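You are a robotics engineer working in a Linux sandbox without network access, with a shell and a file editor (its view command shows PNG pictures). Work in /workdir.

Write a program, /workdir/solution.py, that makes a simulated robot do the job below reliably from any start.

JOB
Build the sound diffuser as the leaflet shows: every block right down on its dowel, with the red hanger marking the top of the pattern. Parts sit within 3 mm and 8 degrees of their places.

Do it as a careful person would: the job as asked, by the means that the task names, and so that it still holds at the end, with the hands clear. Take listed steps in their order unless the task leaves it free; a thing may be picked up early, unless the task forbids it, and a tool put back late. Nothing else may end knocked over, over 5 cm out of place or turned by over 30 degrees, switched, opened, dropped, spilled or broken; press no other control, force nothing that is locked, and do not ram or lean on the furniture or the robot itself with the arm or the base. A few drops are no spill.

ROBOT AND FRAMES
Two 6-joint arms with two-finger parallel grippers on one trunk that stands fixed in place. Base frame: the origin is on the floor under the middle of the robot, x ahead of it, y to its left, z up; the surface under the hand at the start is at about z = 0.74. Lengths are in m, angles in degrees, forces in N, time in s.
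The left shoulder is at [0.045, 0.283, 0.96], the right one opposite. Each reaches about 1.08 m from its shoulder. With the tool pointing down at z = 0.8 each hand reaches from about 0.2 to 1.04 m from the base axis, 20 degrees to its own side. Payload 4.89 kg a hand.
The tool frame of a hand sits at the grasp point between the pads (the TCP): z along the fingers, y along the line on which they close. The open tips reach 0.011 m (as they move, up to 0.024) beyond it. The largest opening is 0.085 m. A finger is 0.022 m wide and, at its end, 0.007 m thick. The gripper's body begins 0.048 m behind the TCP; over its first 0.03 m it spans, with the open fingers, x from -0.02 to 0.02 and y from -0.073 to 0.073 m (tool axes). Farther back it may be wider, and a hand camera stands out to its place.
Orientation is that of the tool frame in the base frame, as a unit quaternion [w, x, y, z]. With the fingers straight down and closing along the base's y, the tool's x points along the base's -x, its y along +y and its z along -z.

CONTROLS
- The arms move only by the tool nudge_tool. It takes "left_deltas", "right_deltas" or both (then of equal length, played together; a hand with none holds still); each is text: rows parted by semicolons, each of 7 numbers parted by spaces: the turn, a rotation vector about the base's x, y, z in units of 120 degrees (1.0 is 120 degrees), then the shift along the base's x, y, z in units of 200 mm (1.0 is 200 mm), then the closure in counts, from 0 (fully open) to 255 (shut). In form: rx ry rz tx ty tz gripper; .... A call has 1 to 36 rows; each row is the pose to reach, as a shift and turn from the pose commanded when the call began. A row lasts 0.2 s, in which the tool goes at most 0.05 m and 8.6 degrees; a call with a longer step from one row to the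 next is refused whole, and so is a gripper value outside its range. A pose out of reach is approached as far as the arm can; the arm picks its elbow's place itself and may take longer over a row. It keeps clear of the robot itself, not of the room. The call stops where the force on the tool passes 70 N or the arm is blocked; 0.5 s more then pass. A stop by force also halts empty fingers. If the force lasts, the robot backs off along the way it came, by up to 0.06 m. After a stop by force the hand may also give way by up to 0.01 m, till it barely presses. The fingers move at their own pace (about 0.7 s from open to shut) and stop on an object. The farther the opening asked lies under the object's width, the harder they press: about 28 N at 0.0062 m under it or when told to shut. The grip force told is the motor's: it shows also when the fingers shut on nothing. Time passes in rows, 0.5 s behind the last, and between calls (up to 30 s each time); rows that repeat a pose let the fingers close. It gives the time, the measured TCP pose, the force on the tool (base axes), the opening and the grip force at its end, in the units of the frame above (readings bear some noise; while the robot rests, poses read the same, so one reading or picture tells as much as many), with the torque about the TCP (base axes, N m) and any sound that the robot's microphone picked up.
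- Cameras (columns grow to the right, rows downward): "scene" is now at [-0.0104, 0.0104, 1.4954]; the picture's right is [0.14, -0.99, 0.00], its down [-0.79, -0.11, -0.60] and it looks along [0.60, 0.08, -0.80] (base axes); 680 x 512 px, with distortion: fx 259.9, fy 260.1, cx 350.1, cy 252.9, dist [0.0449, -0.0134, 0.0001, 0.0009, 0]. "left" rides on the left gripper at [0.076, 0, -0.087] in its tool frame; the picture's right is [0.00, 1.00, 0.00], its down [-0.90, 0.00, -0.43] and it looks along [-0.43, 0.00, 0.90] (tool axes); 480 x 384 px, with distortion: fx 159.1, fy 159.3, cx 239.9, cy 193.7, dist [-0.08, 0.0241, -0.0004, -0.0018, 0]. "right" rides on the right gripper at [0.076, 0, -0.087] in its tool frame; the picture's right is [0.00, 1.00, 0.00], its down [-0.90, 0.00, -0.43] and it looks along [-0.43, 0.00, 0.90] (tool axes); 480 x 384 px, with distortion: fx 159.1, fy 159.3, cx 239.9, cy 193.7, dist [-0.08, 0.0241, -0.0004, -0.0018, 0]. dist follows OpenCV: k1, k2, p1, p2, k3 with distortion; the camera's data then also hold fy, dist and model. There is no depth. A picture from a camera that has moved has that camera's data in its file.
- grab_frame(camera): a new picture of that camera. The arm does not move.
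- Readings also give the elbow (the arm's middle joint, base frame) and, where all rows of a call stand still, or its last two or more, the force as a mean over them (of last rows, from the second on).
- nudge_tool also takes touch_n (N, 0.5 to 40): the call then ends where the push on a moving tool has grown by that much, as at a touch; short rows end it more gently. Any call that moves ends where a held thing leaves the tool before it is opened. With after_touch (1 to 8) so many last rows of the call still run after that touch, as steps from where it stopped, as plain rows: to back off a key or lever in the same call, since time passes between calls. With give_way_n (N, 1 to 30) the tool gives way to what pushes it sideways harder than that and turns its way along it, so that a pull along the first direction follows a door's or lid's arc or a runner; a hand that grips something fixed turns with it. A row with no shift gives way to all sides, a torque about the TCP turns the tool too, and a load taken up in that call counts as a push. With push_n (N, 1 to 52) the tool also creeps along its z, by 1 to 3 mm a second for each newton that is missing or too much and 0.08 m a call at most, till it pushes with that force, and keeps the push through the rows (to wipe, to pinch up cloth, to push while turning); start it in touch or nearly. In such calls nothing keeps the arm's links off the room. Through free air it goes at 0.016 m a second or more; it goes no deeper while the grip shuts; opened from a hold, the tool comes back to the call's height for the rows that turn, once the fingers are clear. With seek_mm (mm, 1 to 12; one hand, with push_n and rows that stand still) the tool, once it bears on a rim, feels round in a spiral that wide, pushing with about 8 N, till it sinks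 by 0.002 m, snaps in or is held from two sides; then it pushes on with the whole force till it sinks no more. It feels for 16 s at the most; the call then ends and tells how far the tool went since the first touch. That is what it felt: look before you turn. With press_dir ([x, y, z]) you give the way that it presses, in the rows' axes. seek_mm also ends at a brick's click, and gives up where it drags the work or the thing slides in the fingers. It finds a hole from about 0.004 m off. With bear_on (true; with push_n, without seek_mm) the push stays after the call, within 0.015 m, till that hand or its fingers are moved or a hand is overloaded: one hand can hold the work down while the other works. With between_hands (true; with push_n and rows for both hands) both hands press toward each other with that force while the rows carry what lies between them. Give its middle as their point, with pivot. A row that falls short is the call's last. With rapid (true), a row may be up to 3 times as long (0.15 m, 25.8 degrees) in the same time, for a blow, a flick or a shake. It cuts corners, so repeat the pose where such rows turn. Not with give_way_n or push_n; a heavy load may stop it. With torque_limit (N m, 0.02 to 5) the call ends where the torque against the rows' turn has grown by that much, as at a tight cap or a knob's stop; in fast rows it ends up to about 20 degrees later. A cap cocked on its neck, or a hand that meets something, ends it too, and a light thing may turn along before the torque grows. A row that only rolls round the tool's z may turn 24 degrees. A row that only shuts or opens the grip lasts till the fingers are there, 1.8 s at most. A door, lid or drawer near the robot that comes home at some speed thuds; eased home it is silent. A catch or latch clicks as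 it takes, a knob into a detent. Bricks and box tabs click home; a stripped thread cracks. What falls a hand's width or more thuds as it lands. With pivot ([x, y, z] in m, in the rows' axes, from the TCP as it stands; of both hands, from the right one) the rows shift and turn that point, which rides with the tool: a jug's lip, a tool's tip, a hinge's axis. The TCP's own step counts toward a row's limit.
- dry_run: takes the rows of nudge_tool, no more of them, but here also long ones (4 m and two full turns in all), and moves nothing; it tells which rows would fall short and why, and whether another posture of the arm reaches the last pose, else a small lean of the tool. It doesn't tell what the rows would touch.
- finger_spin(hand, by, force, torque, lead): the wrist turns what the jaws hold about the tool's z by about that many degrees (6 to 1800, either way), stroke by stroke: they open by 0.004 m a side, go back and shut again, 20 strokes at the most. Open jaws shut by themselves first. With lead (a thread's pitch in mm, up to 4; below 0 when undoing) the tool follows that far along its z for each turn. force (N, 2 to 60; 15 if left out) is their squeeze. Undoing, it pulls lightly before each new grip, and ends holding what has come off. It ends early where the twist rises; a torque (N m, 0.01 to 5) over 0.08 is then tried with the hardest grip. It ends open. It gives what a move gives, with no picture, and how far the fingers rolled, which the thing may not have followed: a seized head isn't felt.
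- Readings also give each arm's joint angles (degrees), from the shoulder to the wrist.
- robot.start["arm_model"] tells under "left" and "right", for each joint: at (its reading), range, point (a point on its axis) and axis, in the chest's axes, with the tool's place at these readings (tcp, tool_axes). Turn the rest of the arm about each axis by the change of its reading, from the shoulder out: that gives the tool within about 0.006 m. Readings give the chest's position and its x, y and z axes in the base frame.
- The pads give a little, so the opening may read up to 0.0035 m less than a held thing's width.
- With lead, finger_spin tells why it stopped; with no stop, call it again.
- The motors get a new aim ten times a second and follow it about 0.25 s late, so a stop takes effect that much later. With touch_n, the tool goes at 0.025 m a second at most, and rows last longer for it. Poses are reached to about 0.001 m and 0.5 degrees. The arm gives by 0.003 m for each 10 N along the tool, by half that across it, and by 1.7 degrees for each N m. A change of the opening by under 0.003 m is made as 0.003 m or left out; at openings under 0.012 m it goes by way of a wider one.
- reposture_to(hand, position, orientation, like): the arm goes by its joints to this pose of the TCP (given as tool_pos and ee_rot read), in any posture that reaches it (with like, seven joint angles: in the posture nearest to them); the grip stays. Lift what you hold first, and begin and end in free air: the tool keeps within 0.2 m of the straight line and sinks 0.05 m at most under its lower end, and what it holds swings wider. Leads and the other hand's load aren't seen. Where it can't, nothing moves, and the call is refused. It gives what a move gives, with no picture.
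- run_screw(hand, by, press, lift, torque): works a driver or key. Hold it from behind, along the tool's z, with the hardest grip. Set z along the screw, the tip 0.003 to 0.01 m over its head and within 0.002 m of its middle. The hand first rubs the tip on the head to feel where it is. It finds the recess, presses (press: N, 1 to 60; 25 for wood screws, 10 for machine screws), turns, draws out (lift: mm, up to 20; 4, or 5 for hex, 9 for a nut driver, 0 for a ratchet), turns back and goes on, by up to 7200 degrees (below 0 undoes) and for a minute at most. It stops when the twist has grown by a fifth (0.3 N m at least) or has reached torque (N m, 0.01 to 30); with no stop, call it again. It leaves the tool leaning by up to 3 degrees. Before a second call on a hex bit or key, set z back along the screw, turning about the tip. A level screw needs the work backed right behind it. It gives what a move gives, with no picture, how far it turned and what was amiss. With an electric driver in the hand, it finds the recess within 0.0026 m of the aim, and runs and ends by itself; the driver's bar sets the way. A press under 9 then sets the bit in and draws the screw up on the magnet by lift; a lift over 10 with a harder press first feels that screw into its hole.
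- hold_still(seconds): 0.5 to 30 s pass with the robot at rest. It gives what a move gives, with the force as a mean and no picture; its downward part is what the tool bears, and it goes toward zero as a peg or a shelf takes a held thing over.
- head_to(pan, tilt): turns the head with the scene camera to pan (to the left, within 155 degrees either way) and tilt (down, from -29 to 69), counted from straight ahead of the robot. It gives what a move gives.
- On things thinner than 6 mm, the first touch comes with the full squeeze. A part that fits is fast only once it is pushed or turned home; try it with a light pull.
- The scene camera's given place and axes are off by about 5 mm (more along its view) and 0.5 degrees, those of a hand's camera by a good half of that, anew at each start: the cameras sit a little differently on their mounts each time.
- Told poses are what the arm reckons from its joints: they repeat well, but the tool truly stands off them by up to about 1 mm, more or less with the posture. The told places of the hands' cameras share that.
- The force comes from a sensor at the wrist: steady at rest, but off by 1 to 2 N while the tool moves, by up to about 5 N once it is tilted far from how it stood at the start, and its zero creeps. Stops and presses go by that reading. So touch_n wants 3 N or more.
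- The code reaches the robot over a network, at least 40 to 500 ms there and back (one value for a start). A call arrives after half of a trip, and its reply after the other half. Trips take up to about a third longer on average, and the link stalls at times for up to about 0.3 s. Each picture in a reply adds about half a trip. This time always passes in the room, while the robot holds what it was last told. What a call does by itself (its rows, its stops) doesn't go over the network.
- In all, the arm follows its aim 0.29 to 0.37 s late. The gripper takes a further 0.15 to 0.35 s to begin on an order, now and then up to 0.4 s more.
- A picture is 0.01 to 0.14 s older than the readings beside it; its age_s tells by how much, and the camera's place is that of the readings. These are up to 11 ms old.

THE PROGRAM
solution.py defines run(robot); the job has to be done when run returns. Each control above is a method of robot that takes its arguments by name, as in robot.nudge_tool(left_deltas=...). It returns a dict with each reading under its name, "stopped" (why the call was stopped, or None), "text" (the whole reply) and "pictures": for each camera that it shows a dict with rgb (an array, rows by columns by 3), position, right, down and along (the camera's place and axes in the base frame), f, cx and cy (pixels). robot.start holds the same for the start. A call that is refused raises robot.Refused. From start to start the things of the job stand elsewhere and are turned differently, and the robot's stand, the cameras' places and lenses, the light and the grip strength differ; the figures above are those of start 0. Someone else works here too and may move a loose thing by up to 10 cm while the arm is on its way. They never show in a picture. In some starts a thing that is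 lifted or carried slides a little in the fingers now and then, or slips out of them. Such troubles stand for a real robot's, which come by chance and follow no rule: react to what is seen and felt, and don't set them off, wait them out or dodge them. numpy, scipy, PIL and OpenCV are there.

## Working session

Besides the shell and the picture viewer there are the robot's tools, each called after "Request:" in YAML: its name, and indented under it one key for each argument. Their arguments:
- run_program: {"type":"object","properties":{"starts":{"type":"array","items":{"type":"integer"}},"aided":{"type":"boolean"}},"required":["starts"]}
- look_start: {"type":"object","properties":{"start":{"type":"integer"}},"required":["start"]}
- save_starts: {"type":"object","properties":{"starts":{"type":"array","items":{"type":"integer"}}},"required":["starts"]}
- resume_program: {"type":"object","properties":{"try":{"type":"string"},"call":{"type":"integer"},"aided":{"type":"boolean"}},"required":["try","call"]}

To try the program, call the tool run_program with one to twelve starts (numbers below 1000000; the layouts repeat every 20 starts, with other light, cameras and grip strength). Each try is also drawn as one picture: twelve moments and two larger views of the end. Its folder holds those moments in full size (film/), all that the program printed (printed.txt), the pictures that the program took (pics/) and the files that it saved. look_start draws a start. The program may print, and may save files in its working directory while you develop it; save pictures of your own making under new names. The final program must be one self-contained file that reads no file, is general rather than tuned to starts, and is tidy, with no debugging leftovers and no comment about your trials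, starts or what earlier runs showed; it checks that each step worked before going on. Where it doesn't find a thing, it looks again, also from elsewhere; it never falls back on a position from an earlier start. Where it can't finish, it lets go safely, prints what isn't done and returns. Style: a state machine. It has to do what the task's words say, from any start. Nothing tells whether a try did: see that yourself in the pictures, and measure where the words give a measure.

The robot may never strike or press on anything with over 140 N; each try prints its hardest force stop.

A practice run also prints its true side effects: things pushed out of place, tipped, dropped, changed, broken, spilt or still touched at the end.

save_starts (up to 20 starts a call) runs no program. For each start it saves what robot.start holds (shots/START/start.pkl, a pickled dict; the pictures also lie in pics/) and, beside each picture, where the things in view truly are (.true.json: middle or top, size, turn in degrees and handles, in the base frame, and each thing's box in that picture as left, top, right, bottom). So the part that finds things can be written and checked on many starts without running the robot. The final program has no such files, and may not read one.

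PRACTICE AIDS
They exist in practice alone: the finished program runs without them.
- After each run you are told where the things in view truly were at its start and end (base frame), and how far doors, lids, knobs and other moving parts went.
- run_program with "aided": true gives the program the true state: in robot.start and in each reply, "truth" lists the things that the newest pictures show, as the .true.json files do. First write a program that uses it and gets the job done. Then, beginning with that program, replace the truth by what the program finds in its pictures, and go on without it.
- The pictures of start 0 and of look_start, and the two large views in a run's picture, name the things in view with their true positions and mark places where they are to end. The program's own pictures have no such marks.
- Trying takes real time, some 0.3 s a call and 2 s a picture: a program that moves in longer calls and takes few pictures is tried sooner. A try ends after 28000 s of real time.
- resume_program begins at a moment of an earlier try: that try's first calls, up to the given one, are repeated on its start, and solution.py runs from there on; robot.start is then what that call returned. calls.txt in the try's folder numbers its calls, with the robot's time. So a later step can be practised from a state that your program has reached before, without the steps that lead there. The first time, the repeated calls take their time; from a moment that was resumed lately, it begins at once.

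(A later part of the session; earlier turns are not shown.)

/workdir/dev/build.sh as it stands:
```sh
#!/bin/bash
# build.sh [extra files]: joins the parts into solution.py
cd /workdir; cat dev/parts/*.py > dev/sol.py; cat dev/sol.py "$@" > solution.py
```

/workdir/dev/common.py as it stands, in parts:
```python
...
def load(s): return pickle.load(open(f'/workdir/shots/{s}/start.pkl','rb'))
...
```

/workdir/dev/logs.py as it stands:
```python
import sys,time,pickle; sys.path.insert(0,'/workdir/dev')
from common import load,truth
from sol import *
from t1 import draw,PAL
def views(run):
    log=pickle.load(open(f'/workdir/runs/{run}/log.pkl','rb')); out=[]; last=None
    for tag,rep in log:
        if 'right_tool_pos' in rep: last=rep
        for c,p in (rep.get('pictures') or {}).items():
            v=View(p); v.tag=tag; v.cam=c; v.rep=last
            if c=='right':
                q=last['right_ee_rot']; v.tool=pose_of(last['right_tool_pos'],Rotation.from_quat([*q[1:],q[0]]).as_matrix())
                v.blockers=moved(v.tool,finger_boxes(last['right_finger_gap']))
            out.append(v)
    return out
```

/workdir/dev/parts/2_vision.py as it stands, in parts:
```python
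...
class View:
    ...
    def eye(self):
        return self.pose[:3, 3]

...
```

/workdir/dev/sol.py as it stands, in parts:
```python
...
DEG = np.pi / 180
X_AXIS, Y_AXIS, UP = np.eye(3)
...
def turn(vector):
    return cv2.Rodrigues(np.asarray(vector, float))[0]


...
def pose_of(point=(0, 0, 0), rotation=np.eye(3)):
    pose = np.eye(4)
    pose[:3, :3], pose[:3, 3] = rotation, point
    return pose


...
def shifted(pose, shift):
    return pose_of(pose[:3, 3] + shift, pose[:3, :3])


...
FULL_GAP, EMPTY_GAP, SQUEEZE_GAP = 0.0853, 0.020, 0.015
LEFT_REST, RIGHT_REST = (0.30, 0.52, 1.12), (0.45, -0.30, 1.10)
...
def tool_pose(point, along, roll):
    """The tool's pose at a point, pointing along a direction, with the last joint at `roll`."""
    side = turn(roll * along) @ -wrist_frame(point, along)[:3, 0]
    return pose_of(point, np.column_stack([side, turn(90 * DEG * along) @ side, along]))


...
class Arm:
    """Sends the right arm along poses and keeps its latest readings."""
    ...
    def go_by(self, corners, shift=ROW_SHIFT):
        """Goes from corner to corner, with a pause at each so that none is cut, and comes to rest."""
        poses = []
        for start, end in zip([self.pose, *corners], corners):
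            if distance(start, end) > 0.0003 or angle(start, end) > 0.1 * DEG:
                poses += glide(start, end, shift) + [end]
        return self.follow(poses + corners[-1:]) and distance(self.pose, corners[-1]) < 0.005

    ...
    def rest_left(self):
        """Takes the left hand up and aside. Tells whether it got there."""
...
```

```bash
cd /workdir/dev; cat rl.py; ls ../runs/013_start35; head -12 ../runs/013_start35/calls.txt | cut -c1-400; python - <<'E'
import pickle,numpy as np
log=pickle.load(open('/workdir/runs/013_start35/log.pkl','rb'))
for e in log[:14]:
    if e[0]=='call':
        r=e[3]; print(e[1],list(e[2]),r.get('stopped'),r['clock'],r['left_tool_pos'],r['left_ee_rot'],r['left_contact_force'],r['left_joint angles'],r['left_elbow'],'\n   R',r['right_tool_pos'],r['right_contact_force'],r['right_elbow'])
    else: print(e[1],e[2])
E
```

```text
from logs import *
np.set_printoptions(suppress=True,linewidth=200)
def loadlog(run):
    log=pickle.load(open(f'/workdir/runs/{run}/log.pkl','rb')); calls=[]; states=[]
    for e in log:
        if e[0]=='call': calls.append(e[1:])
        else: states.append((len(calls)-1,)+e[1:])
    return calls,states
def dec(r):
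    r=dict(r); r['pictures']={c:{**p,'rgb':cv2.imdecode(p['rgb'],1)} for c,p in r['pictures'].items()}; return r
def tpose(r):
    q=r['right_ee_rot']; return pose_of(r['right_tool_pos'],Rotation.from_quat([*q[1:],q[0]]).as_matrix())
class End(BaseException): pass
class Replay:
    class Refused(Exception): pass
    def __init__(s,calls,stop=10**9): s.calls=calls; s.n=0; s.start=dec(calls[0][2]); s.stop=stop
    def __getattr__(s,name):
        def f(**kw):
            s.n+=1
            if s.n>=min(len(s.calls),s.stop+1): raise End()
            if s.calls[s.n][0]!=name: print('diverged at',s.n,name,s.calls[s.n][0]); raise End()
            return dec(s.calls[s.n][2])
        return f
def view_at(calls,n,mount):
    r=[c[2] for c in calls[:n] if 'right_tool_pos' in c[2]][-1]; v=View(dec(calls[n][2])['pictures']['right'],mount); v.tool=tpose(r); v.gap=r['right_finger_gap']
    v.blockers=moved(v.tool,finger_boxes(v.gap)); return v
def world_at(states,n):
    d=[s for s in states if s[0]<=n][-1][3]; w=World(); w.table=Table(*d['table']); w.walls=Walls(w.table); w.walls.pose=d.get('walls',w.walls.pose); w.leaflet=Leaflet(d['leaflet']); w.mat=d['mat']; w.plan=d['plan']
    w.board=Board(d['board'][0],d['board'][1]); w.board_found=d['board'][2]; w.loose=[Block(*x) for x in d['loose']]
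    if d['held']: w.held=Block(d['held'],d['tool']@d['grip'])
    return w,d
def lview(calls,n,w,d):
    v=view_at(calls,n,d['mount']); g=v.mat_colour(w.mat,boxes_of(w.things())); v.label(d['grey'] if g is None else g); return v
calls.txt
film
film.png
log.pkl
out.txt
pics
printed.txt
solution.py
1 1.7 s nudge_tool
2 2.8 s nudge_tool
3 5.6 s nudge_tool
4 9.0 s nudge_tool
5 9.0 s grab_frame
6 14.2 s nudge_tool
7 14.3 s grab_frame
8 18.1 s nudge_tool
9 18.2 s grab_frame
10 22.1 s nudge_tool
11 22.2 s grab_frame
12 26.1 s nudge_tool
start [] None 0.0 [0.6271, 0.3627, 1.0375] [0.001, 0.0, 1.0, 0.001] [0.0, 0.0, 0.0] [-7.8, 10.1, 0.0, 94.6, 104.7, 90.1, -7.8] [0.135, 0.4231, 1.378] 
   R [0.6888, -0.2597, 0.9899] [0.0, 0.0, 0.0] [0.221, -0.4062, 1.3529]
nudge_tool ['left_deltas'] stopped in row 6 (left hand): the force on the tool passed its limit at 70 N (the readings are from after the stop); the commanded pose is now the measured one 1.7 [0.6166, 0.359, 1.0916] [-0.034, 0.018, 0.999, -0.028] [1.9, -1.0, -2.9] [-8.7, 9.4, 0.0, 86.3, 91.4, 87.4, -10.9] [0.129, 0.424, 1.379] 
   R [0.6889, -0.2594, 0.9894] [-0.4, -0.2, 0.3] [0.221, -0.4062, 1.3529]
FIND_SCENE FIND_SCENE
nudge_tool ['left_deltas'] stopped in row 3 (left hand): the arm was blocked (hand on something outside); the commanded pose is now the measured one 2.8 [0.6081, 0.3544, 1.098] [-0.049, 0.026, 0.997, -0.047] [-9.4, -12.4, -0.5] [-9.2, 9.3, 0.0, 85.2, 87.9, 85.7, -12.5] [0.129, 0.424, 1.379] 
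   R [0.6887, -0.2599, 0.9896] [-0.5, -0.3, -0.1] [0.222, -0.406, 1.353]
FIND_SCENE FIND_SCENE
nudge_tool ['left_deltas'] None 5.6 [0.3019, 0.5214, 1.1188] [-0.043, 0.024, 0.998, -0.043] [0.9, -0.4, -0.3] [-52.4, -32.8, 0.0, 114.9, 75.1, 91.0, -55.1] [-0.0747, 0.234, 1.3168] 
   R [0.6889, -0.2596, 0.9896] [0.1, -0.1, 0.2] [0.2211, -0.4061, 1.3531]
nudge_tool ['right_deltas'] None 9.0 [0.302, 0.5214, 1.1189] [-0.045, 0.025, 0.998, -0.043] [1.2, 0.3, -0.8] [-52.2, -32.6, 0.0, 114.8, 75.1, 91.2, -54.9] [-0.075, 0.235, 1.318] 
   R [0.4498, -0.2998, 1.0992] [0.0, -0.1, 0.5] [-0.0451, -0.4089, 1.372]Traceback (most recent call last):
  File "<stdin>", line 5, in <module>
KeyError: 'clock'
```

```bash
cd /workdir; cat dev/parts/1_geometry.py | sed -n 1,360p
```

```text
"""Builds the sound diffuser with the right arm, as a state machine.

The robot finds the table, the leaflet and the board, reads the plan from the leaflet and sets the
blocks on their dowels colour by colour, in the leaflet's order. Things are modelled as boxes, whose
poses are fitted to the pictures; every move is checked against these boxes before it is made.
Lengths are in metres, angles in radians, and poses are 4 x 4 matrices in the base frame.
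"""
import itertools
from collections import Counter, namedtuple
from copy import copy
from enum import Enum, auto
from functools import lru_cache

import cv2
import numpy as np
from scipy import ndimage
from scipy.optimize import linear_sum_assignment
from scipy.spatial.transform import Rotation

# ---------------------------------------------------------------------------------------- the kit

TABLE_Z = 0.74
BLOCK_SIDE = 0.039
BLOCK_HEIGHT = {"white": 0.025, "orange": 0.050, "blue": 0.075, "brown": 0.100}  # in building order
HOLE_RADIUS = 0.0045
GRID = 4
PITCH = 0.040
BOARD_SIDE = 0.185
RIM_WIDTH = 0.012
FLOOR_Z, RIM_Z, DOWEL_Z = 0.020, 0.027, 0.033  # over the board's underside
DOWEL_WIDTH = 0.008
HANGER_MIDDLE, HANGER_SIZE = (0.0, 0.1065, 0.019), (0.040, 0.028, 0.003)
SHEET_SIZE = (0.420, 0.297)
SHEET_LEAN = np.radians(60)
PLAN_MIDDLE, PLAN_PITCH = (0.125, 0.057), 0.020  # on the sheet, from the middle of its lower edge
PLAN_INKS = {"white": (135, 130, 115), "orange": (123, 75, 39), "blue": (49, 67, 88), "brown": (52, 39, 36)}
BEVEL = 0.00025  # edges are eased, so they show this far inside the faces

# --------------------------------------------------------------------------------------- geometry

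DEG = np.pi / 180
X_AXIS, Y_AXIS, UP = np.eye(3)
Box = namedtuple("Box", "pose half rounding", defaults=[0.0])


def turn(vector):
    return cv2.Rodrigues(np.asarray(vector, float))[0]


def turn_vector(rotation):
    return Rotation.from_matrix(rotation).as_rotvec()


def pose_of(point=(0, 0, 0), rotation=np.eye(3)):
    pose = np.eye(4)
    pose[:3, :3], pose[:3, 3] = rotation, point
    return pose


def invert(pose):
    return pose_of(-pose[:3, 3] @ pose[:3, :3], pose[:3, :3].T)


def apply(pose, points):
    return np.asarray(points) @ pose[:3, :3].T + pose[:3, 3]


def shifted(pose, shift):
    return pose_of(pose[:3, 3] + shift, pose[:3, :3])


def at_height(pose, z):
    return shifted(pose, (z - pose[2, 3]) * UP)


def levelled(pose):
    """The nearest pose that lies flat on the table."""
    return pose_of((*pose[:2, 3], TABLE_Z), turn(heading(pose[:3, 0]) * UP))


def spun(pose, turned):
    """The pose after a turn about its own z."""
    return pose @ pose_of(rotation=turn(turned * UP))


def quarter_turns(pose):
    return [spun(pose, quarter * 90 * DEG) for quarter in range(4)]


def stepped(pose, step):
    """The pose after a shift and a turn, both along its own axes."""
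    return pose @ pose_of(step[:3], turn(step[3:]))


def step_between(start, end):
    change = invert(start) @ end
    return np.r_[change[:3, 3], turn_vector(change[:3, :3])]


def distance(a, b):
    return np.linalg.norm(a[:3, 3] - b[:3, 3])


def angle(a, b):
    return np.arccos(np.clip((np.sum(a[:3, :3] * b[:3, :3]) - 1) / 2, -1, 1))


def unit(vectors):
    return vectors / np.maximum(np.linalg.norm(vectors, axis=-1, keepdims=True), 1e-12)


def wrapped(turned):
    return (turned + np.pi) % (2 * np.pi) - np.pi


def heading(vector):
    return np.arctan2(vector[1], vector[0])


def lattice(*ticks):
    return np.stack(np.meshgrid(*ticks, indexing="ij"), -1).reshape(-1, len(ticks))


def box_between(low, high, rounding=0.0):
    low, high = np.asarray(low, float), np.asarray(high, float)
    return Box(pose_of((low + high) / 2), np.abs(high - low) / 2, rounding)


def moved(pose, boxes):
    return [Box(pose @ box.pose, box.half, box.rounding) for box in boxes]


def grown(boxes, margin):
    return [Box(box.pose, box.half + margin) for box in boxes]


def boxes_of(things, without=None):
    return [box for thing in things if thing is not without for box in thing.boxes()]


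def clearance(movers, boxes):
    """The least distance, up to 5 cm, between a mover and a box; below zero where they meet."""
    poses_a, halves_a, rounding = map(np.array, zip(*movers))
    poses_b, halves_b, _ = map(np.array, zip(*boxes))
    apart = poses_a[:, None, :3, 3] - poses_b[:, :3, 3]
    beyond = np.maximum(np.abs(np.einsum("abi,bij->abj", apart, poses_b[:, :3, :3])) - halves_b, 0)
    a, b = np.nonzero(np.linalg.norm(beyond, axis=-1) < np.linalg.norm(halves_a, axis=1)[:, None] + 0.05)
    if not len(a):
        return 0.05
    axes_a, axes_b = poses_a[a, :3, :3].swapaxes(1, 2), poses_b[b, :3, :3].swapaxes(1, 2)
    crossed = np.cross(axes_a[:, :, None], axes_b[:, None]).reshape(-1, 9, 3) + 1e-7 * UP
    axes = np.concatenate([axes_a, axes_b, unit(crossed)], axis=1)
    cores = halves_a - rounding[:, None]
    spans = np.concatenate([axes_a * cores[a, :, None], axes_b * halves_b[b, :, None]], axis=1)
    gaps = np.abs(axes @ apart[a, b, :, None])[..., 0] - np.abs(axes @ spans.swapaxes(1, 2)).sum(-1)
    return min((gaps.max(1) - rounding[a]).min(), 0.05)


def box_distance(box, points):
    """How far each point is from the box; below zero inside it."""
    beyond = np.abs((points - box.pose[:3, 3]) @ box.pose[:3, :3]) - box.half
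    return np.linalg.norm(np.maximum(beyond, 0), axis=-1) + np.minimum(beyond.max(-1), 0)


def first_hit(eye, rays, boxes):
    """How many times its length each ray runs before it meets a box."""
    nearest = np.full(len(rays), np.inf)
    for box in boxes:
        origin = ((eye - box.pose[:3, 3]) @ box.pose[:3, :3])[:, None]
        way = box.pose[:3, :3].T @ rays.T + 1e-12
        first, second = (-box.half[:, None] - origin) / way, (box.half[:, None] - origin) / way
        enter, leave = np.minimum(first, second).max(0), np.maximum(first, second).min(0)
        nearest = np.where((enter < leave) & (leave > 0), np.minimum(nearest, enter), nearest)
    return nearest


def hidden(eye, points, boxes):
    """Which of the points lie behind one of the boxes."""
    return first_hit(eye, points - eye, boxes) < 0.995


# ------------------------------------------------------------------------------ models of things

# A point on an edge, the edge's direction, and the two vectors that span its faces from there.
Edges = namedtuple("Edges", "point along span_a span_b")


def edge_points(lines, spacing):
    """Edges from lines, each given as its middle, half of its run and the spans of its faces."""
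    rows = []
    for middle, half_run, span_a, span_b in lines:
        count = max(4, int(2 * np.linalg.norm(half_run) / spacing))
        for share in np.linspace(-1, 1, count + 2)[1:-1]:
            rows.append([middle + share * half_run, unit(half_run), span_a, span_b])
    return Edges(*np.array(rows).transpose(1, 0, 2))


@lru_cache(maxsize=None)
def block_shape(colour):
    """A block's half sizes, edges, points on its faces with their normals, and points within it."""
    half = np.array([BLOCK_SIDE, BLOCK_SIDE, BLOCK_HEIGHT[colour]]) / 2
    lines, skin, normals = [], [], []
    for k in range(3):
        run, a, b = np.roll(np.diag(half - BEVEL), k, axis=0)
        lines += [(i * a + j * b, run, -2 * i * a, -2 * j * b) for i in (-1, 1) for j in (-1, 1)]
        for sign, (i, j) in itertools.product((-1, 1), lattice(*[np.linspace(-0.7, 0.7, 4)] * 2)):
            skin.append(sign * run + i * a + j * b)
            normals.append(sign * unit(run))
    body = lattice(*[np.linspace(-0.85, 0.85, 4)] * 2, np.linspace(-0.9, 0.9, 5)) * half
    return half, edge_points(lines, 0.004), np.array(skin), np.array(normals), body


class Block:
    """Its frame is at its middle, with z pointing away from the face that has the hole."""

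    def __init__(self, colour, pose):
        self.colour, self.pose = colour, pose
        self.half, self.edges, self.skin, self.normals, self.body = block_shape(colour)

    def boxes(self):
        return [Box(self.pose, self.half)]

    def height(self):
        """Its extent along the vertical, as it is turned now."""
        return 2 * np.abs(self.pose[2, :3]) @ self.half

    def turn_over(self):
        """Takes the hole to be at the other end."""
        self.pose = self.pose @ pose_of(rotation=turn(np.pi * X_AXIS))

    def is_flat(self):
        """Whether it stands or lies flat on the table."""
        level = np.abs(self.pose[2, :3]).max() > np.cos(2 * DEG)
        return level and abs(self.pose[2, 3] - self.height() / 2 - TABLE_Z) < 0.003

    def is_upright(self):
        return self.pose[2, 2] > np.cos(20 * DEG)


class Board:
    """Its frame is under its middle, with y toward the hanger. Cells are (row, column) of the plan."""

    colour = "wood"

    def __init__(self, pose, filled=()):
        self.pose, self.filled = pose, dict(filled)
        lines = []
        for side in quarter_turns(np.eye(4)):
            out, run = side[:3, :2].T
            for half, inward, depth in ((BOARD_SIDE / 2 - BEVEL, -1, RIM_Z),
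                                        (BOARD_SIDE / 2 - RIM_WIDTH + BEVEL, 1, RIM_Z - FLOOR_Z)):
                lines.append((half * out + RIM_Z * UP, half * run, inward * RIM_WIDTH * out, -depth * UP))
        self.edges = edge_points(lines, 0.005)
        self.skin = self.edges.point + self.edges.span_a / 2
        self.normals = np.tile(UP, (len(self.skin), 1))

    @staticmethod
    def cells():
        return list(itertools.product(range(GRID), repeat=2))

    @staticmethod
    def spot(cell):
        return np.array([cell[1] - (GRID - 1) / 2, (GRID - 1) / 2 - cell[0], 0]) * PITCH

    def seat(self, cell, colour):
        """The pose of a block that is right down on this cell's dowel."""
        return self.pose @ pose_of(self.spot(cell) + (FLOOR_Z + BLOCK_HEIGHT[colour] / 2) * UP)

    def misfit(self, cell, block):
        """How far the block is from its seat on this cell: the distance and the angle."""
        seat = self.seat(cell, block.colour)
        return distance(block.pose, seat), min(angle(block.pose, pose) for pose in quarter_turns(seat))

    def blocks(self):
        return [Block(colour, self.seat(cell, colour)) for cell, colour in self.filled.items()]

    def without(self, cell):
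        """The board as it would be with this cell empty."""
        board = copy(self)
        board.filled = {other: colour for other, colour in self.filled.items() if other != cell}
        return board

    def boxes(self):
        outer, inner = BOARD_SIDE / 2, BOARD_SIDE / 2 - RIM_WIDTH
        boxes = [box_between((-outer, -outer, 0), (outer, outer, FLOOR_Z)),
                 Box(pose_of(HANGER_MIDDLE), np.array(HANGER_SIZE) / 2)]
        for side in quarter_turns(np.eye(4)):
            boxes += moved(side, [box_between((inner, -outer, 0), (outer, outer, RIM_Z))])
        return moved(self.pose, boxes) + boxes_of(self.blocks())

    def dowels(self):
        half = np.array([DOWEL_WIDTH, DOWEL_WIDTH, DOWEL_Z]) / 2
        return moved(self.pose, [Box(pose_of(self.spot(cell) + half[2] * UP), half)
                                 for cell in self.cells() if cell not in self.filled])


class Leaflet:
    """Its frame is at the middle of its lower edge, with y up the sheet and z out of the print."""

    colour = "white"

    def __init__(self, pose):
        self.pose = pose
        across, up, back = SHEET_SIZE[0] * X_AXIS, SHEET_SIZE[1] * Y_AXIS, -0.1 * UP
        self.edges = edge_points([(0 * up, across / 2, up, back), (up, across / 2, -up, back),
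                                  ((up + across) / 2, up / 2, -across, back),
                                  ((up - across) / 2, up / 2, across, back)], 0.008)
        self.skin = self.edges.point + 0.012 * unit(self.edges.span_a)
        self.normals = np.tile(UP, (len(self.skin), 1))

    def boxes(self):
        width, height = SHEET_SIZE
        return moved(self.pose, [box_between((-width / 2, 0, -0.25), (width / 2, height, 0))])


class Table:
    """Its frame is at the middle of its top."""

    def __init__(self, pose, half):
        self.pose, self.half = pose, np.asarray(half)

    def slab(self, low, high, border=0.02):
        """The space over the top and a border around it, between two heights."""
        return moved(self.pose, [box_between((*(-self.half - border), low), (*(self.half + border), high))])

    def boxes(self):
        return self.slab(-0.1, 0)

    def spots(self, step, border, heights):
        """A grid of points over the top that keeps this border."""
        ticks = [np.arange(border - half, half - border, step) for half in self.half]
        return apply(self.pose, lattice(*ticks, heights))

    def inset(self, points):
        """How far inside the top's outline the points are."""
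        return (self.half - np.abs(apply(invert(self.pose), points)[..., :2])).min(-1)


class Walls:
    """They are taken to rise from those edges of the table that face away from the robot."""

    colour = "green"

    def __init__(self, table):
        self.pose = table.pose
        corner, robot = np.r_[table.half, 0], invert(table.pose)[:3, 3]
        far = [out for out in (X_AXIS, -X_AXIS, Y_AXIS, -Y_AXIS) if out @ robot < -0.5 * abs(out @ corner)]
        self.edges = edge_points([(out * corner, np.cross(UP, out) * corner, -out * corner, -0.02 * UP)
                                  for out in far], 0.01)
        self.slabs = [Box(pose_of(out * (corner + 0.25)), 2 - 1.75 * np.abs(out)) for out in far]

    def boxes(self):
        return moved(self.pose, self.slabs)
```

```bash
cd /workdir; ls runs/013_start35/pics | head; ls runs/013_start35/film; cat runs/013_start35/printed.txt | head -30; ls shots; python - <<'E'
import pickle,numpy as np,cv2
log=pickle.load(open('/workdir/runs/013_start35/log.pkl','rb'))
r=log[0][3]
ims=[cv2.cvtColor(cv2.imdecode(r['pictures'][c]['rgb'],1),cv2.COLOR_RGB2BGR) for c in ('scene','left')]
ims[1]=cv2.resize(ims[1],(640,512))
cv2.imwrite('pics/a.png',np.hstack(ims))
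print(r['head pan, tilt'], r['chest position'])
for e in log:
    if e[0]=='state' and e[1]=='CALIBRATE':
        d=e[3]; print(d['leaflet'].round(3), d['table'], d['walls']); break
E
```

```text
000_left.json
000_left.png
000_right.json
000_right.png
000_scene.json
000_scene.png
006_scene.json
006_scene.png
009_right.json
009_right.png
00_0s.png
01_36s.png
02_73s.png
03_104s.png
04_160s.png
05_230s.png
06_334s.png
07_484s.png
08_674s.png
09_794s.png
10_933s.png
11_1037s.png
Not done: no block is right down on the dowels (row, column) [(3, 2)]. [] real 1506s calls 479
0
1
10
11
12
13
14
15
16
17
18
19
2
3
4
5
6
7
8
9
[5.1, 54.6] [-0.0001, -0.0, 0.96]
[[ 0.709  0.353 -0.61   0.699]
 [-0.705  0.354 -0.615  0.148]
 [-0.002  0.866  0.5    0.753]
 [ 0.     0.     0.     1.   ]] (array([[ 0.70305465, -0.71113582,  0.        ,  0.66669792],
       [ 0.71113582,  0.70305465,  0.        ,  0.01536688],
       [ 0.        ,  0.        ,  1.        ,  0.74      ],
       [ 0.        ,  0.        ,  0.        ,  1.        ]]), array([0.31156638, 0.38973069])) [[ 7.06610746e-01 -7.07602458e-01  1.22664317e-04  6.68231131e-01]
 [ 7.07602462e-01  7.06610753e-01  1.29613080e-05  2.19124670e-02]
 [-9.58473788e-05  7.76389732e-05  9.99999992e-01  7.40000009e-01]
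 [ 0.00000000e+00  0.00000000e+00  0.00000000e+00  1.00000000e+00]]
```

View /workdir/pics/a.png

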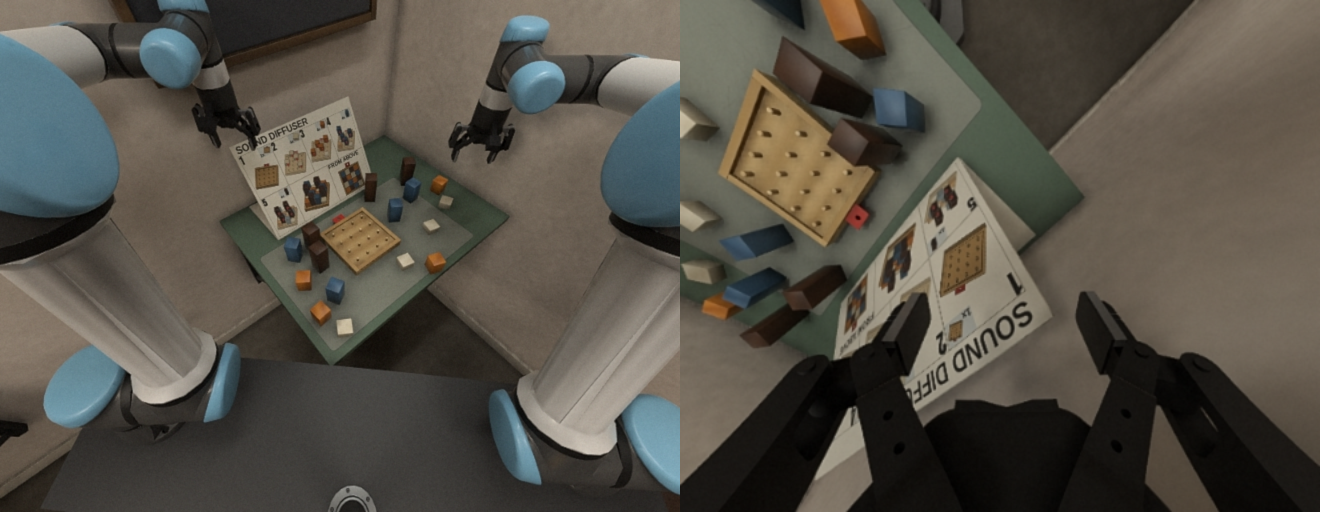

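```bash
cd /workdir; python - <<'E'
import pickle,numpy as np,cv2,glob
ims=[]
for s in range(20):
    d=pickle.load(open(f'shots/{s}/start.pkl','rb'))
    im=cv2.cvtColor(d['pictures']['scene']['rgb'],cv2.COLOR_RGB2BGR)
    im=cv2.resize(im[:400],None,fx=0.55,fy=0.55,interpolation=cv2.INTER_AREA); cv2.putText(im,str(s),(5,20),0,0.7,(0,255,255),2); ims.append(im)
    print(s,d['left_tool_pos'],d['right_tool_pos'],d['head pan, tilt'])
cv2.imwrite('pics/a.png',np.vstack([np.hstack(ims[i*4:i*4+4]) for i in range(5)]))
E
```

```text
0 [0.508, 0.2367, 1.0307] [0.5369, -0.1613, 1.0445] [7.8, 53.0]
1 [0.6111, 0.2356, 1.0407] [0.6101, -0.2894, 1.0733] [-8.7, 52.8]
2 [0.5283, 0.1884, 1.0753] [0.5423, -0.3038, 1.0613] [-1.1, 50.3]
3 [0.6947, 0.3588, 1.0119] [0.6906, -0.2887, 1.0545] [-1.8, 46.9]
4 [0.5765, 0.2294, 1.0509] [0.5664, -0.2581, 1.0119] [2.1, 51.2]
5 [0.5649, 0.3095, 1.026] [0.5379, -0.1567, 1.0327] [-0.7, 47.7]
6 [0.6151, 0.1738, 1.0378] [0.568, -0.346, 1.0364] [0.4, 55.3]
7 [0.6098, 0.2714, 1.0889] [0.559, -0.2569, 1.0831] [2.1, 52.9]
8 [0.563, 0.3302, 0.9873] [0.681, -0.1988, 0.9999] [5.2, 50.9]
9 [0.5317, 0.1758, 1.0743] [0.648, -0.3413, 1.0422] [-9.0, 52.1]
10 [0.6384, 0.3265, 1.0311] [0.7042, -0.2617, 1.0152] [3.5, 53.9]
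11 [0.609, 0.241, 1.0776] [0.634, -0.2286, 1.0585] [-1.6, 51.2]
12 [0.6244, 0.3159, 0.9976] [0.5405, -0.1481, 1.0294] [0.9, 54.3]
13 [0.4965, 0.3301, 1.0833] [0.5374, -0.1587, 1.0424] [9.0, 52.8]
14 [0.6863, 0.1887, 0.9951] [0.5957, -0.2286, 1.0912] [0.2, 51.8]
15 [0.5559, 0.3589, 1.0678] [0.5377, -0.1582, 1.0361] [0.1, 53.8]
16 [0.5704, 0.2787, 1.0355] [0.6844, -0.2684, 1.0487] [-1.0, 52.1]
17 [0.4891, 0.2736, 1.0913] [0.6074, -0.2101, 1.0344] [0.7, 54.3]
18 [0.6326, 0.244, 1.0191] [0.7165, -0.3566, 0.996] [-4.6, 52.6]
19 [0.5988, 0.2173, 1.0136] [0.5973, -0.3138, 1.0875] [-5.6, 52.9]
```

View /workdir/pics/a.png

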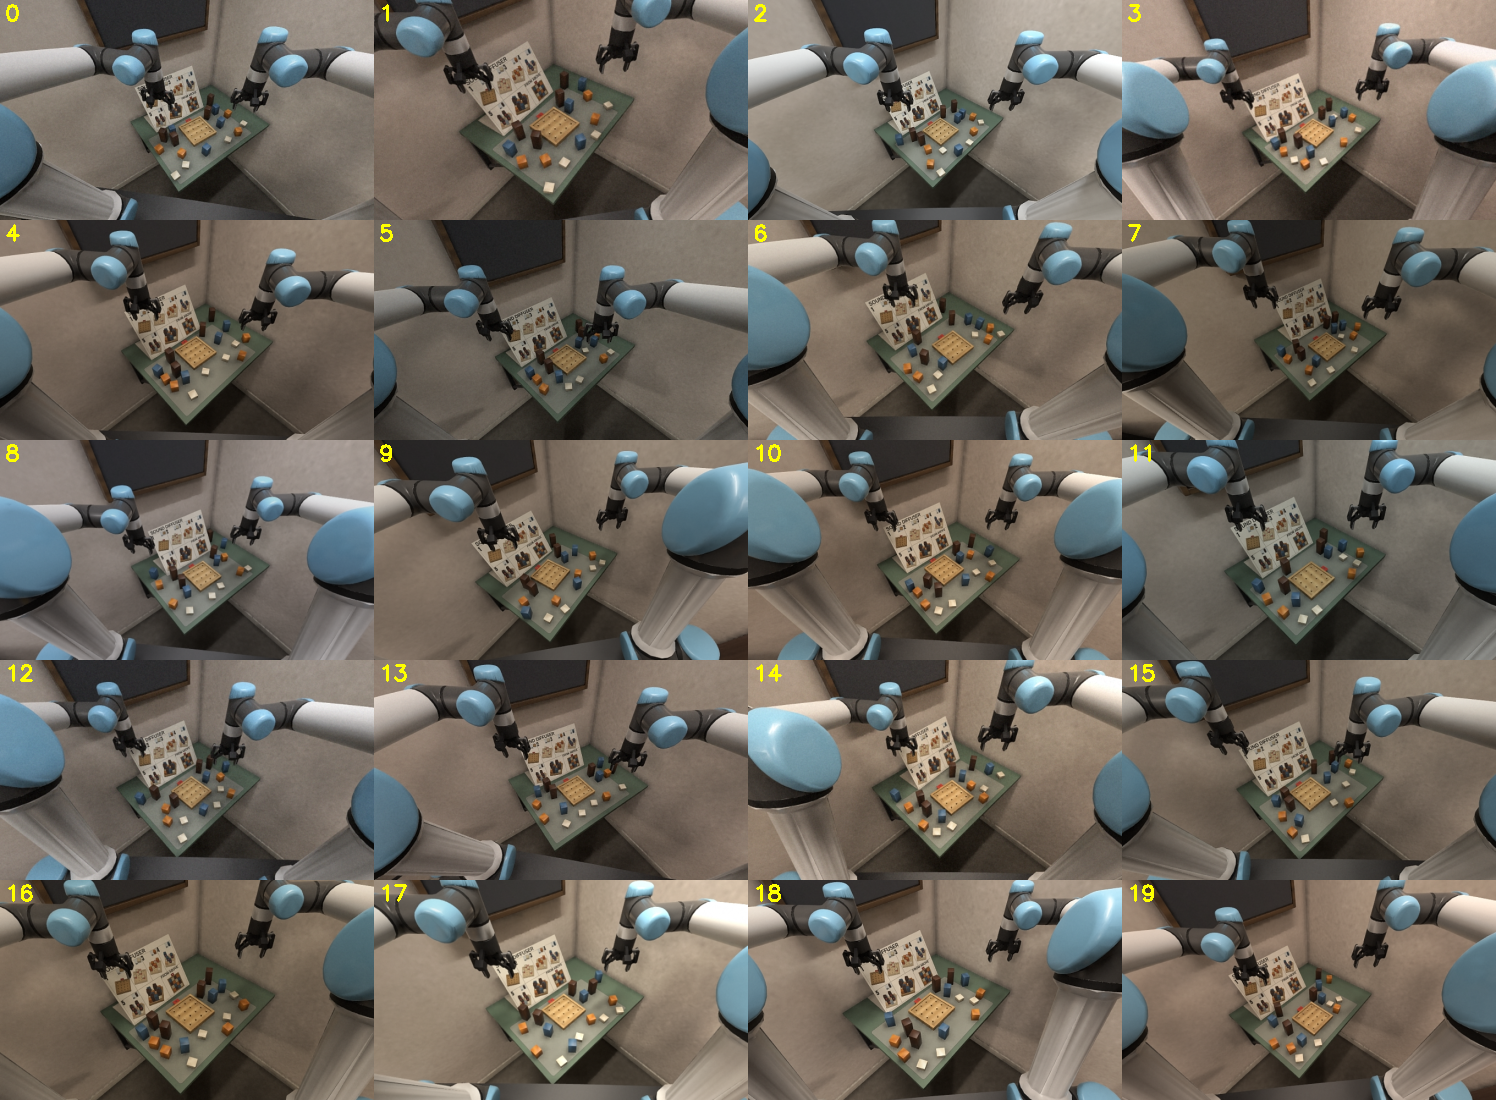

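View /workdir/runs/013_start35/film/00_0s.png

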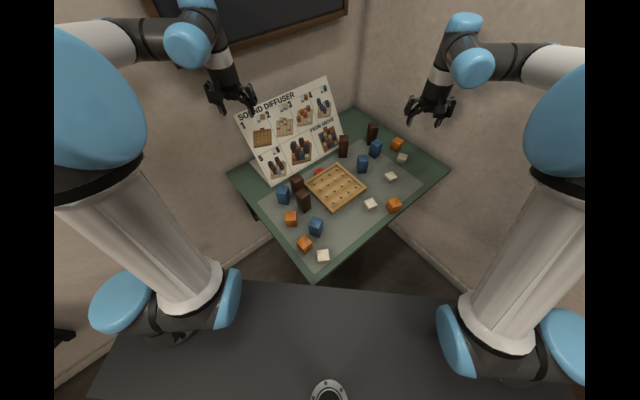

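```bash
cd /workdir; cat > dev/e6.py <<'E'


def run(robot):
    import pickle
    arm = Arm(robot); out = []
    s = pose_of(arm.reply["left_tool_pos"])
    rows = [shifted(s, (-0.04 * k, 0, 0)) for k in range(1, 8)]
    robot.nudge_tool(left_deltas=arm.rows(s, rows, FULL_GAP))
    arm.reply = robot.hold_still(seconds=0.5)
    arm.rest_left()
    arm.go_by([tool_pose(np.array(RIGHT_REST), -UP, 0)])
    out.append(robot.grab_frame(camera="scene")["pictures"]["scene"])
    robot.head_to(pan=10, tilt=15)
    out.append(robot.grab_frame(camera="scene")["pictures"]["scene"])
    s = np.eye(4)
    robot.nudge_tool(left_deltas=arm.rows(s, [pose_of(rotation=turn(-k * 7 * DEG * Y_AXIS)) for k in range(1, 9)], FULL_GAP))
    out.append(robot.grab_frame(camera="left")["pictures"]["left"])
    robot.nudge_tool(right_deltas=arm.rows(s, [pose_of(rotation=turn(-k * 7 * DEG * Y_AXIS)) for k in range(1, 9)], FULL_GAP))
    out.append(robot.grab_frame(camera="right")["pictures"]["right"])
    pickle.dump(out, open("views.pkl", "wb"))
E
dev/build.sh dev/e6.py; sed -n 1,110p dev/parts/2_vision.py
```

```text
# ---------------------------------------------------------------------------------------- pictures

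# Each material in light and in shade, as RGB in percent of the grey mat's colour.
SWATCHES = {
    "mat": [(115, 115, 115), (103, 103, 103), (92, 92, 92), (78, 78, 77), (62, 61, 60), (48, 47, 46)],
    "green": [(88, 100, 92), (78, 89, 82), (70, 80, 74), (60, 68, 63), (47, 54, 49)],
    "wood": [(165, 140, 112), (147, 123, 97), (137, 111, 84), (120, 99, 79), (109, 86, 63), (86, 66, 45)],
    "red": [(127, 62, 60), (133, 52, 48), (95, 36, 33)],
    "white": [(182, 171, 167), (150, 148, 148), (148, 139, 133), (127, 118, 111), (109, 101, 95),
              (82, 75, 68), (60, 55, 48)],
    "orange": [(146, 102, 68), (147, 96, 56), (153, 95, 48), (120, 74, 37), (92, 54, 24), (69, 42, 21),
               (56, 35, 20)],
    "blue": [(92, 108, 131), (76, 93, 119), (63, 83, 112), (48, 64, 86), (37, 50, 67), (32, 41, 53),
             (26, 32, 39)],
    "brown": [(88, 73, 71), (70, 55, 52), (63, 45, 39), (48, 34, 29), (39, 25, 19), (33, 24, 19),
              (22, 16, 13)],
    "unseen": [(20, 20, 20), (10, 10, 10)],
}
LABEL = {name: index for index, name in enumerate(SWATCHES)}
BLOCK_LABELS = [LABEL[colour] for colour in BLOCK_HEIGHT]


def tint(rgb):
    """Two hue axes and one of brightness, scaled by how much they vary on one material."""
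    red, green, blue = np.moveaxis(np.log(np.asarray(rgb, np.float32) + 4), -1, 0)
    return np.stack([(red - green) / 0.04, (green - blue) / 0.06, green / 0.2], -1)


class View:
    """A picture with its camera, the boxes that block its sight and, once labelled, its materials."""

    def __init__(self, picture, mount=np.eye(4)):
        self.rgb = picture["rgb"].astype(np.float32)
        self.size = np.array(self.rgb.shape[1::-1])
        self.focal = np.array([picture["f"], picture.get("fy", picture["f"])])
        self.centre = np.array([picture["cx"], picture["cy"]]) - 0.5
        self.distortion = np.array(picture.get("dist", np.zeros(5)), float)
        axes = np.column_stack([picture["right"], picture["down"], picture["along"]])
        self.told = pose_of(picture["position"], Rotation.from_matrix(axes).as_matrix())
        self.pose = self.told @ mount
        self.blockers = []
        self.labels = self.grey = None

    @property
    def eye(self):
        return self.pose[:3, 3]

    def moved_by(self, motion):
        """The view that this camera would have after a motion, with its old picture."""
        view = copy(self)
        view.pose, view.blockers = motion @ self.pose, moved(motion, self.blockers)
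        return view

    def project(self, points):
        """Pixels of the points; those that the lens can't show land far outside the picture."""
        local = (points - self.eye) @ self.pose[:3, :3]
        depth = np.maximum(local[..., 2], 1e-3)
        x, y = local[..., 0] / depth, local[..., 1] / depth
        k1, k2, p1, p2, k3 = self.distortion
        r = np.minimum(x * x + y * y, 5.0)
        gain = 1 + r * (k1 + r * (k2 + r * k3))
        bent = np.stack([x * gain + 2 * p1 * x * y + p2 * (r + 2 * x * x),
                         y * gain + 2 * p2 * x * y + p1 * (r + 2 * y * y)], -1)
        return np.where(local[..., 2:] > 0.01, bent * self.focal + self.centre, -1e4)

    def shows(self, pixels, border=3):
        return ((pixels > border) & (pixels < self.size - 1 - border)).all(-1)

    def sees(self, points, boxes=()):
        return self.shows(self.project(points)) & ~hidden(self.eye, points, [*self.blockers, *boxes])

    def colours(self, pixels):
        flat = np.clip(pixels, -10, 1000).astype(np.float32).reshape(len(pixels), -1, 2)
        found = cv2.remap(self.rgb, flat[..., 0], flat[..., 1], cv2.INTER_CUBIC,
                          borderMode=cv2.BORDER_REPLICATE)
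        return found.reshape(*pixels.shape[:-1], 3)

    def sample(self, image, pixels):
        x, y = np.moveaxis(np.clip(np.rint(pixels), 0, self.size - 1).astype(int), -1, 0)
        return image[y, x]

    def labels_at(self, pixels):
        return np.where(self.shows(pixels, 0), self.sample(self.labels, pixels), LABEL["unseen"])

    def labels_of(self, points, ranges):
        """The materials on the rays to the points; unseen for points beyond their rays' ranges."""
        pixels = self.project(points)
        within = np.linalg.norm(points - self.eye, axis=-1) < self.sample(ranges, pixels)
        return np.where(within, self.labels_at(pixels), LABEL["unseen"])

    def rays(self, pixels):
        lens = np.array([[self.focal[0], 0, self.centre[0]], [0, self.focal[1], self.centre[1]], [0, 0, 1]])
        flat = cv2.undistortPointsIter(pixels.astype(float).reshape(-1, 1, 2), lens, self.distortion,
                                       None, None, (cv2.TERM_CRITERIA_COUNT, 20, 0)).reshape(-1, 2)
        return unit(np.c_[flat, np.ones(len(flat))] @ self.pose[:3, :3].T)

    def ranges(self, boxes, step=4):
        """A picture of how far each pixel's ray runs before it meets one of the boxes."""
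        columns, rows = (np.arange(0, n, step) + (step - 1) / 2 for n in self.size)
        coarse = first_hit(self.eye, self.rays(lattice(rows, columns)[:, ::-1]), boxes)
        return cv2.resize(coarse.reshape(len(rows), len(columns)), tuple(map(int, self.size)),
                          interpolation=cv2.INTER_NEAREST)

    def label(self, grey):
        """Names each pixel's material, given the colour that the mat has in this picture."""
        self.grey = grey
        names = [name for name, shades in SWATCHES.items() for _ in shades]
        swatches = tint(np.minimum(np.vstack(list(SWATCHES.values())) * grey / 100, 255))
        pixels = tint(cv2.GaussianBlur(self.rgb, (0, 0), 0.8))
        nearest = ((swatches ** 2).sum(1) - 2 * pixels @ swatches.T).argmin(-1)
```

Request:
run_program:
  starts: [35]
  aided: true

```text
start 35: the program ran to its end; ended at 15 s after 11 calls; force stops 0; side effects: none; picture: runs/014_start35/film.png
truly, at the start (base frame, m): diffuser board middle [0.576, 0.04, 0.756], turned -45.0 degrees; diffuser block middle [0.493, -0.113, 0.752], turned 31.0 degrees; diffuser block middle [0.756, -0.258, 0.752], turned -20.0 degrees; diffuser block middle [0.639, -0.2, 0.752], turned 121.0 degrees; diffuser block middle [0.27, 0.049, 0.752], turned -168.0 degrees; diffuser block middle [0.487, -0.199, 0.765], turned -156.0 degrees; diffuser block middle [0.299, 0.116, 0.765], turned -130.0 degrees; diffuser block middle [0.829, -0.238, 0.765], turned -39.0 degrees; diffuser block middle [0.395, 0.179, 0.765], turned 98.0 degrees; diffuser block middle [0.363, 0.084, 0.777], turned -108.0 degrees; diffuser block middle [0.679, -0.078, 0.777], turned 102.0 degrees; diffuser block middle [0.779, -0.137,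 0.777], turned 137.0 degrees; diffuser block middle [0.49, 0.225, 0.777], turned 84.0 degrees; diffuser block middle [0.461, 0.142, 0.79], turned 137.0 degrees; diffuser block middle [0.53, 0.176, 0.79], turned -44.0 degrees; diffuser block middle [0.767, 0.008, 0.79], turned -176.0 degrees
truly, at the end (base frame, m): diffuser board middle [0.576, 0.04, 0.756], turned -45.0 degrees; diffuser block middle [0.756, -0.258, 0.752], turned -20.0 degrees; diffuser block middle [0.639, -0.2, 0.752], turned 121.0 degrees; diffuser block middle [0.487, -0.199, 0.765], turned -156.0 degrees; diffuser block middle [0.299, 0.116, 0.765], turned -130.0 degrees; diffuser block middle [0.829, -0.238, 0.765], turned -39.0 degrees; diffuser block middle [0.363, 0.084, 0.777], turned -108.0 degrees; diffuser block middle [0.679, -0.078, 0.777], turned 102.0 degrees; diffuser block middle [0.779, -0.137, 0.777], turned 137.0 degrees; diffuser block middle [0.49, 0.225, 0.777], turned 84.0 degrees; diffuser block middle [0.461, 0.142, 0.79], turned 137.0 degrees; diffuser block middle [0.53, 0.176, 0.79], turned -44.0 degrees; diffuser block middle [0.767, 0.008, 0.79], turned -176.0 degrees; diffuser block middle [0.864, -0.12, 0.79], turned 11.0 degrees
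```

```bash
cd /workdir; python - <<'E'
import pickle,numpy as np,cv2
v=pickle.load(open('runs/014_start35/views.pkl','rb'))
ims=[cv2.cvtColor(p['rgb'],cv2.COLOR_RGB2BGR) for p in v]
ims=[np.clip(i*1.5,0,255).astype(np.uint8) for i in ims]
a=np.zeros((512+768,1920,3),np.uint8)
a[:512,:680]=ims[0]; a[:512,680:1360]=ims[1]; a[512:,:960]=cv2.resize(ims[2],None,fx=2,fy=2); a[512:,960:]=cv2.resize(ims[3],None,fx=2,fy=2)
cv2.imwrite('pics/a.png',a)
E
```

```text
(no output)
```

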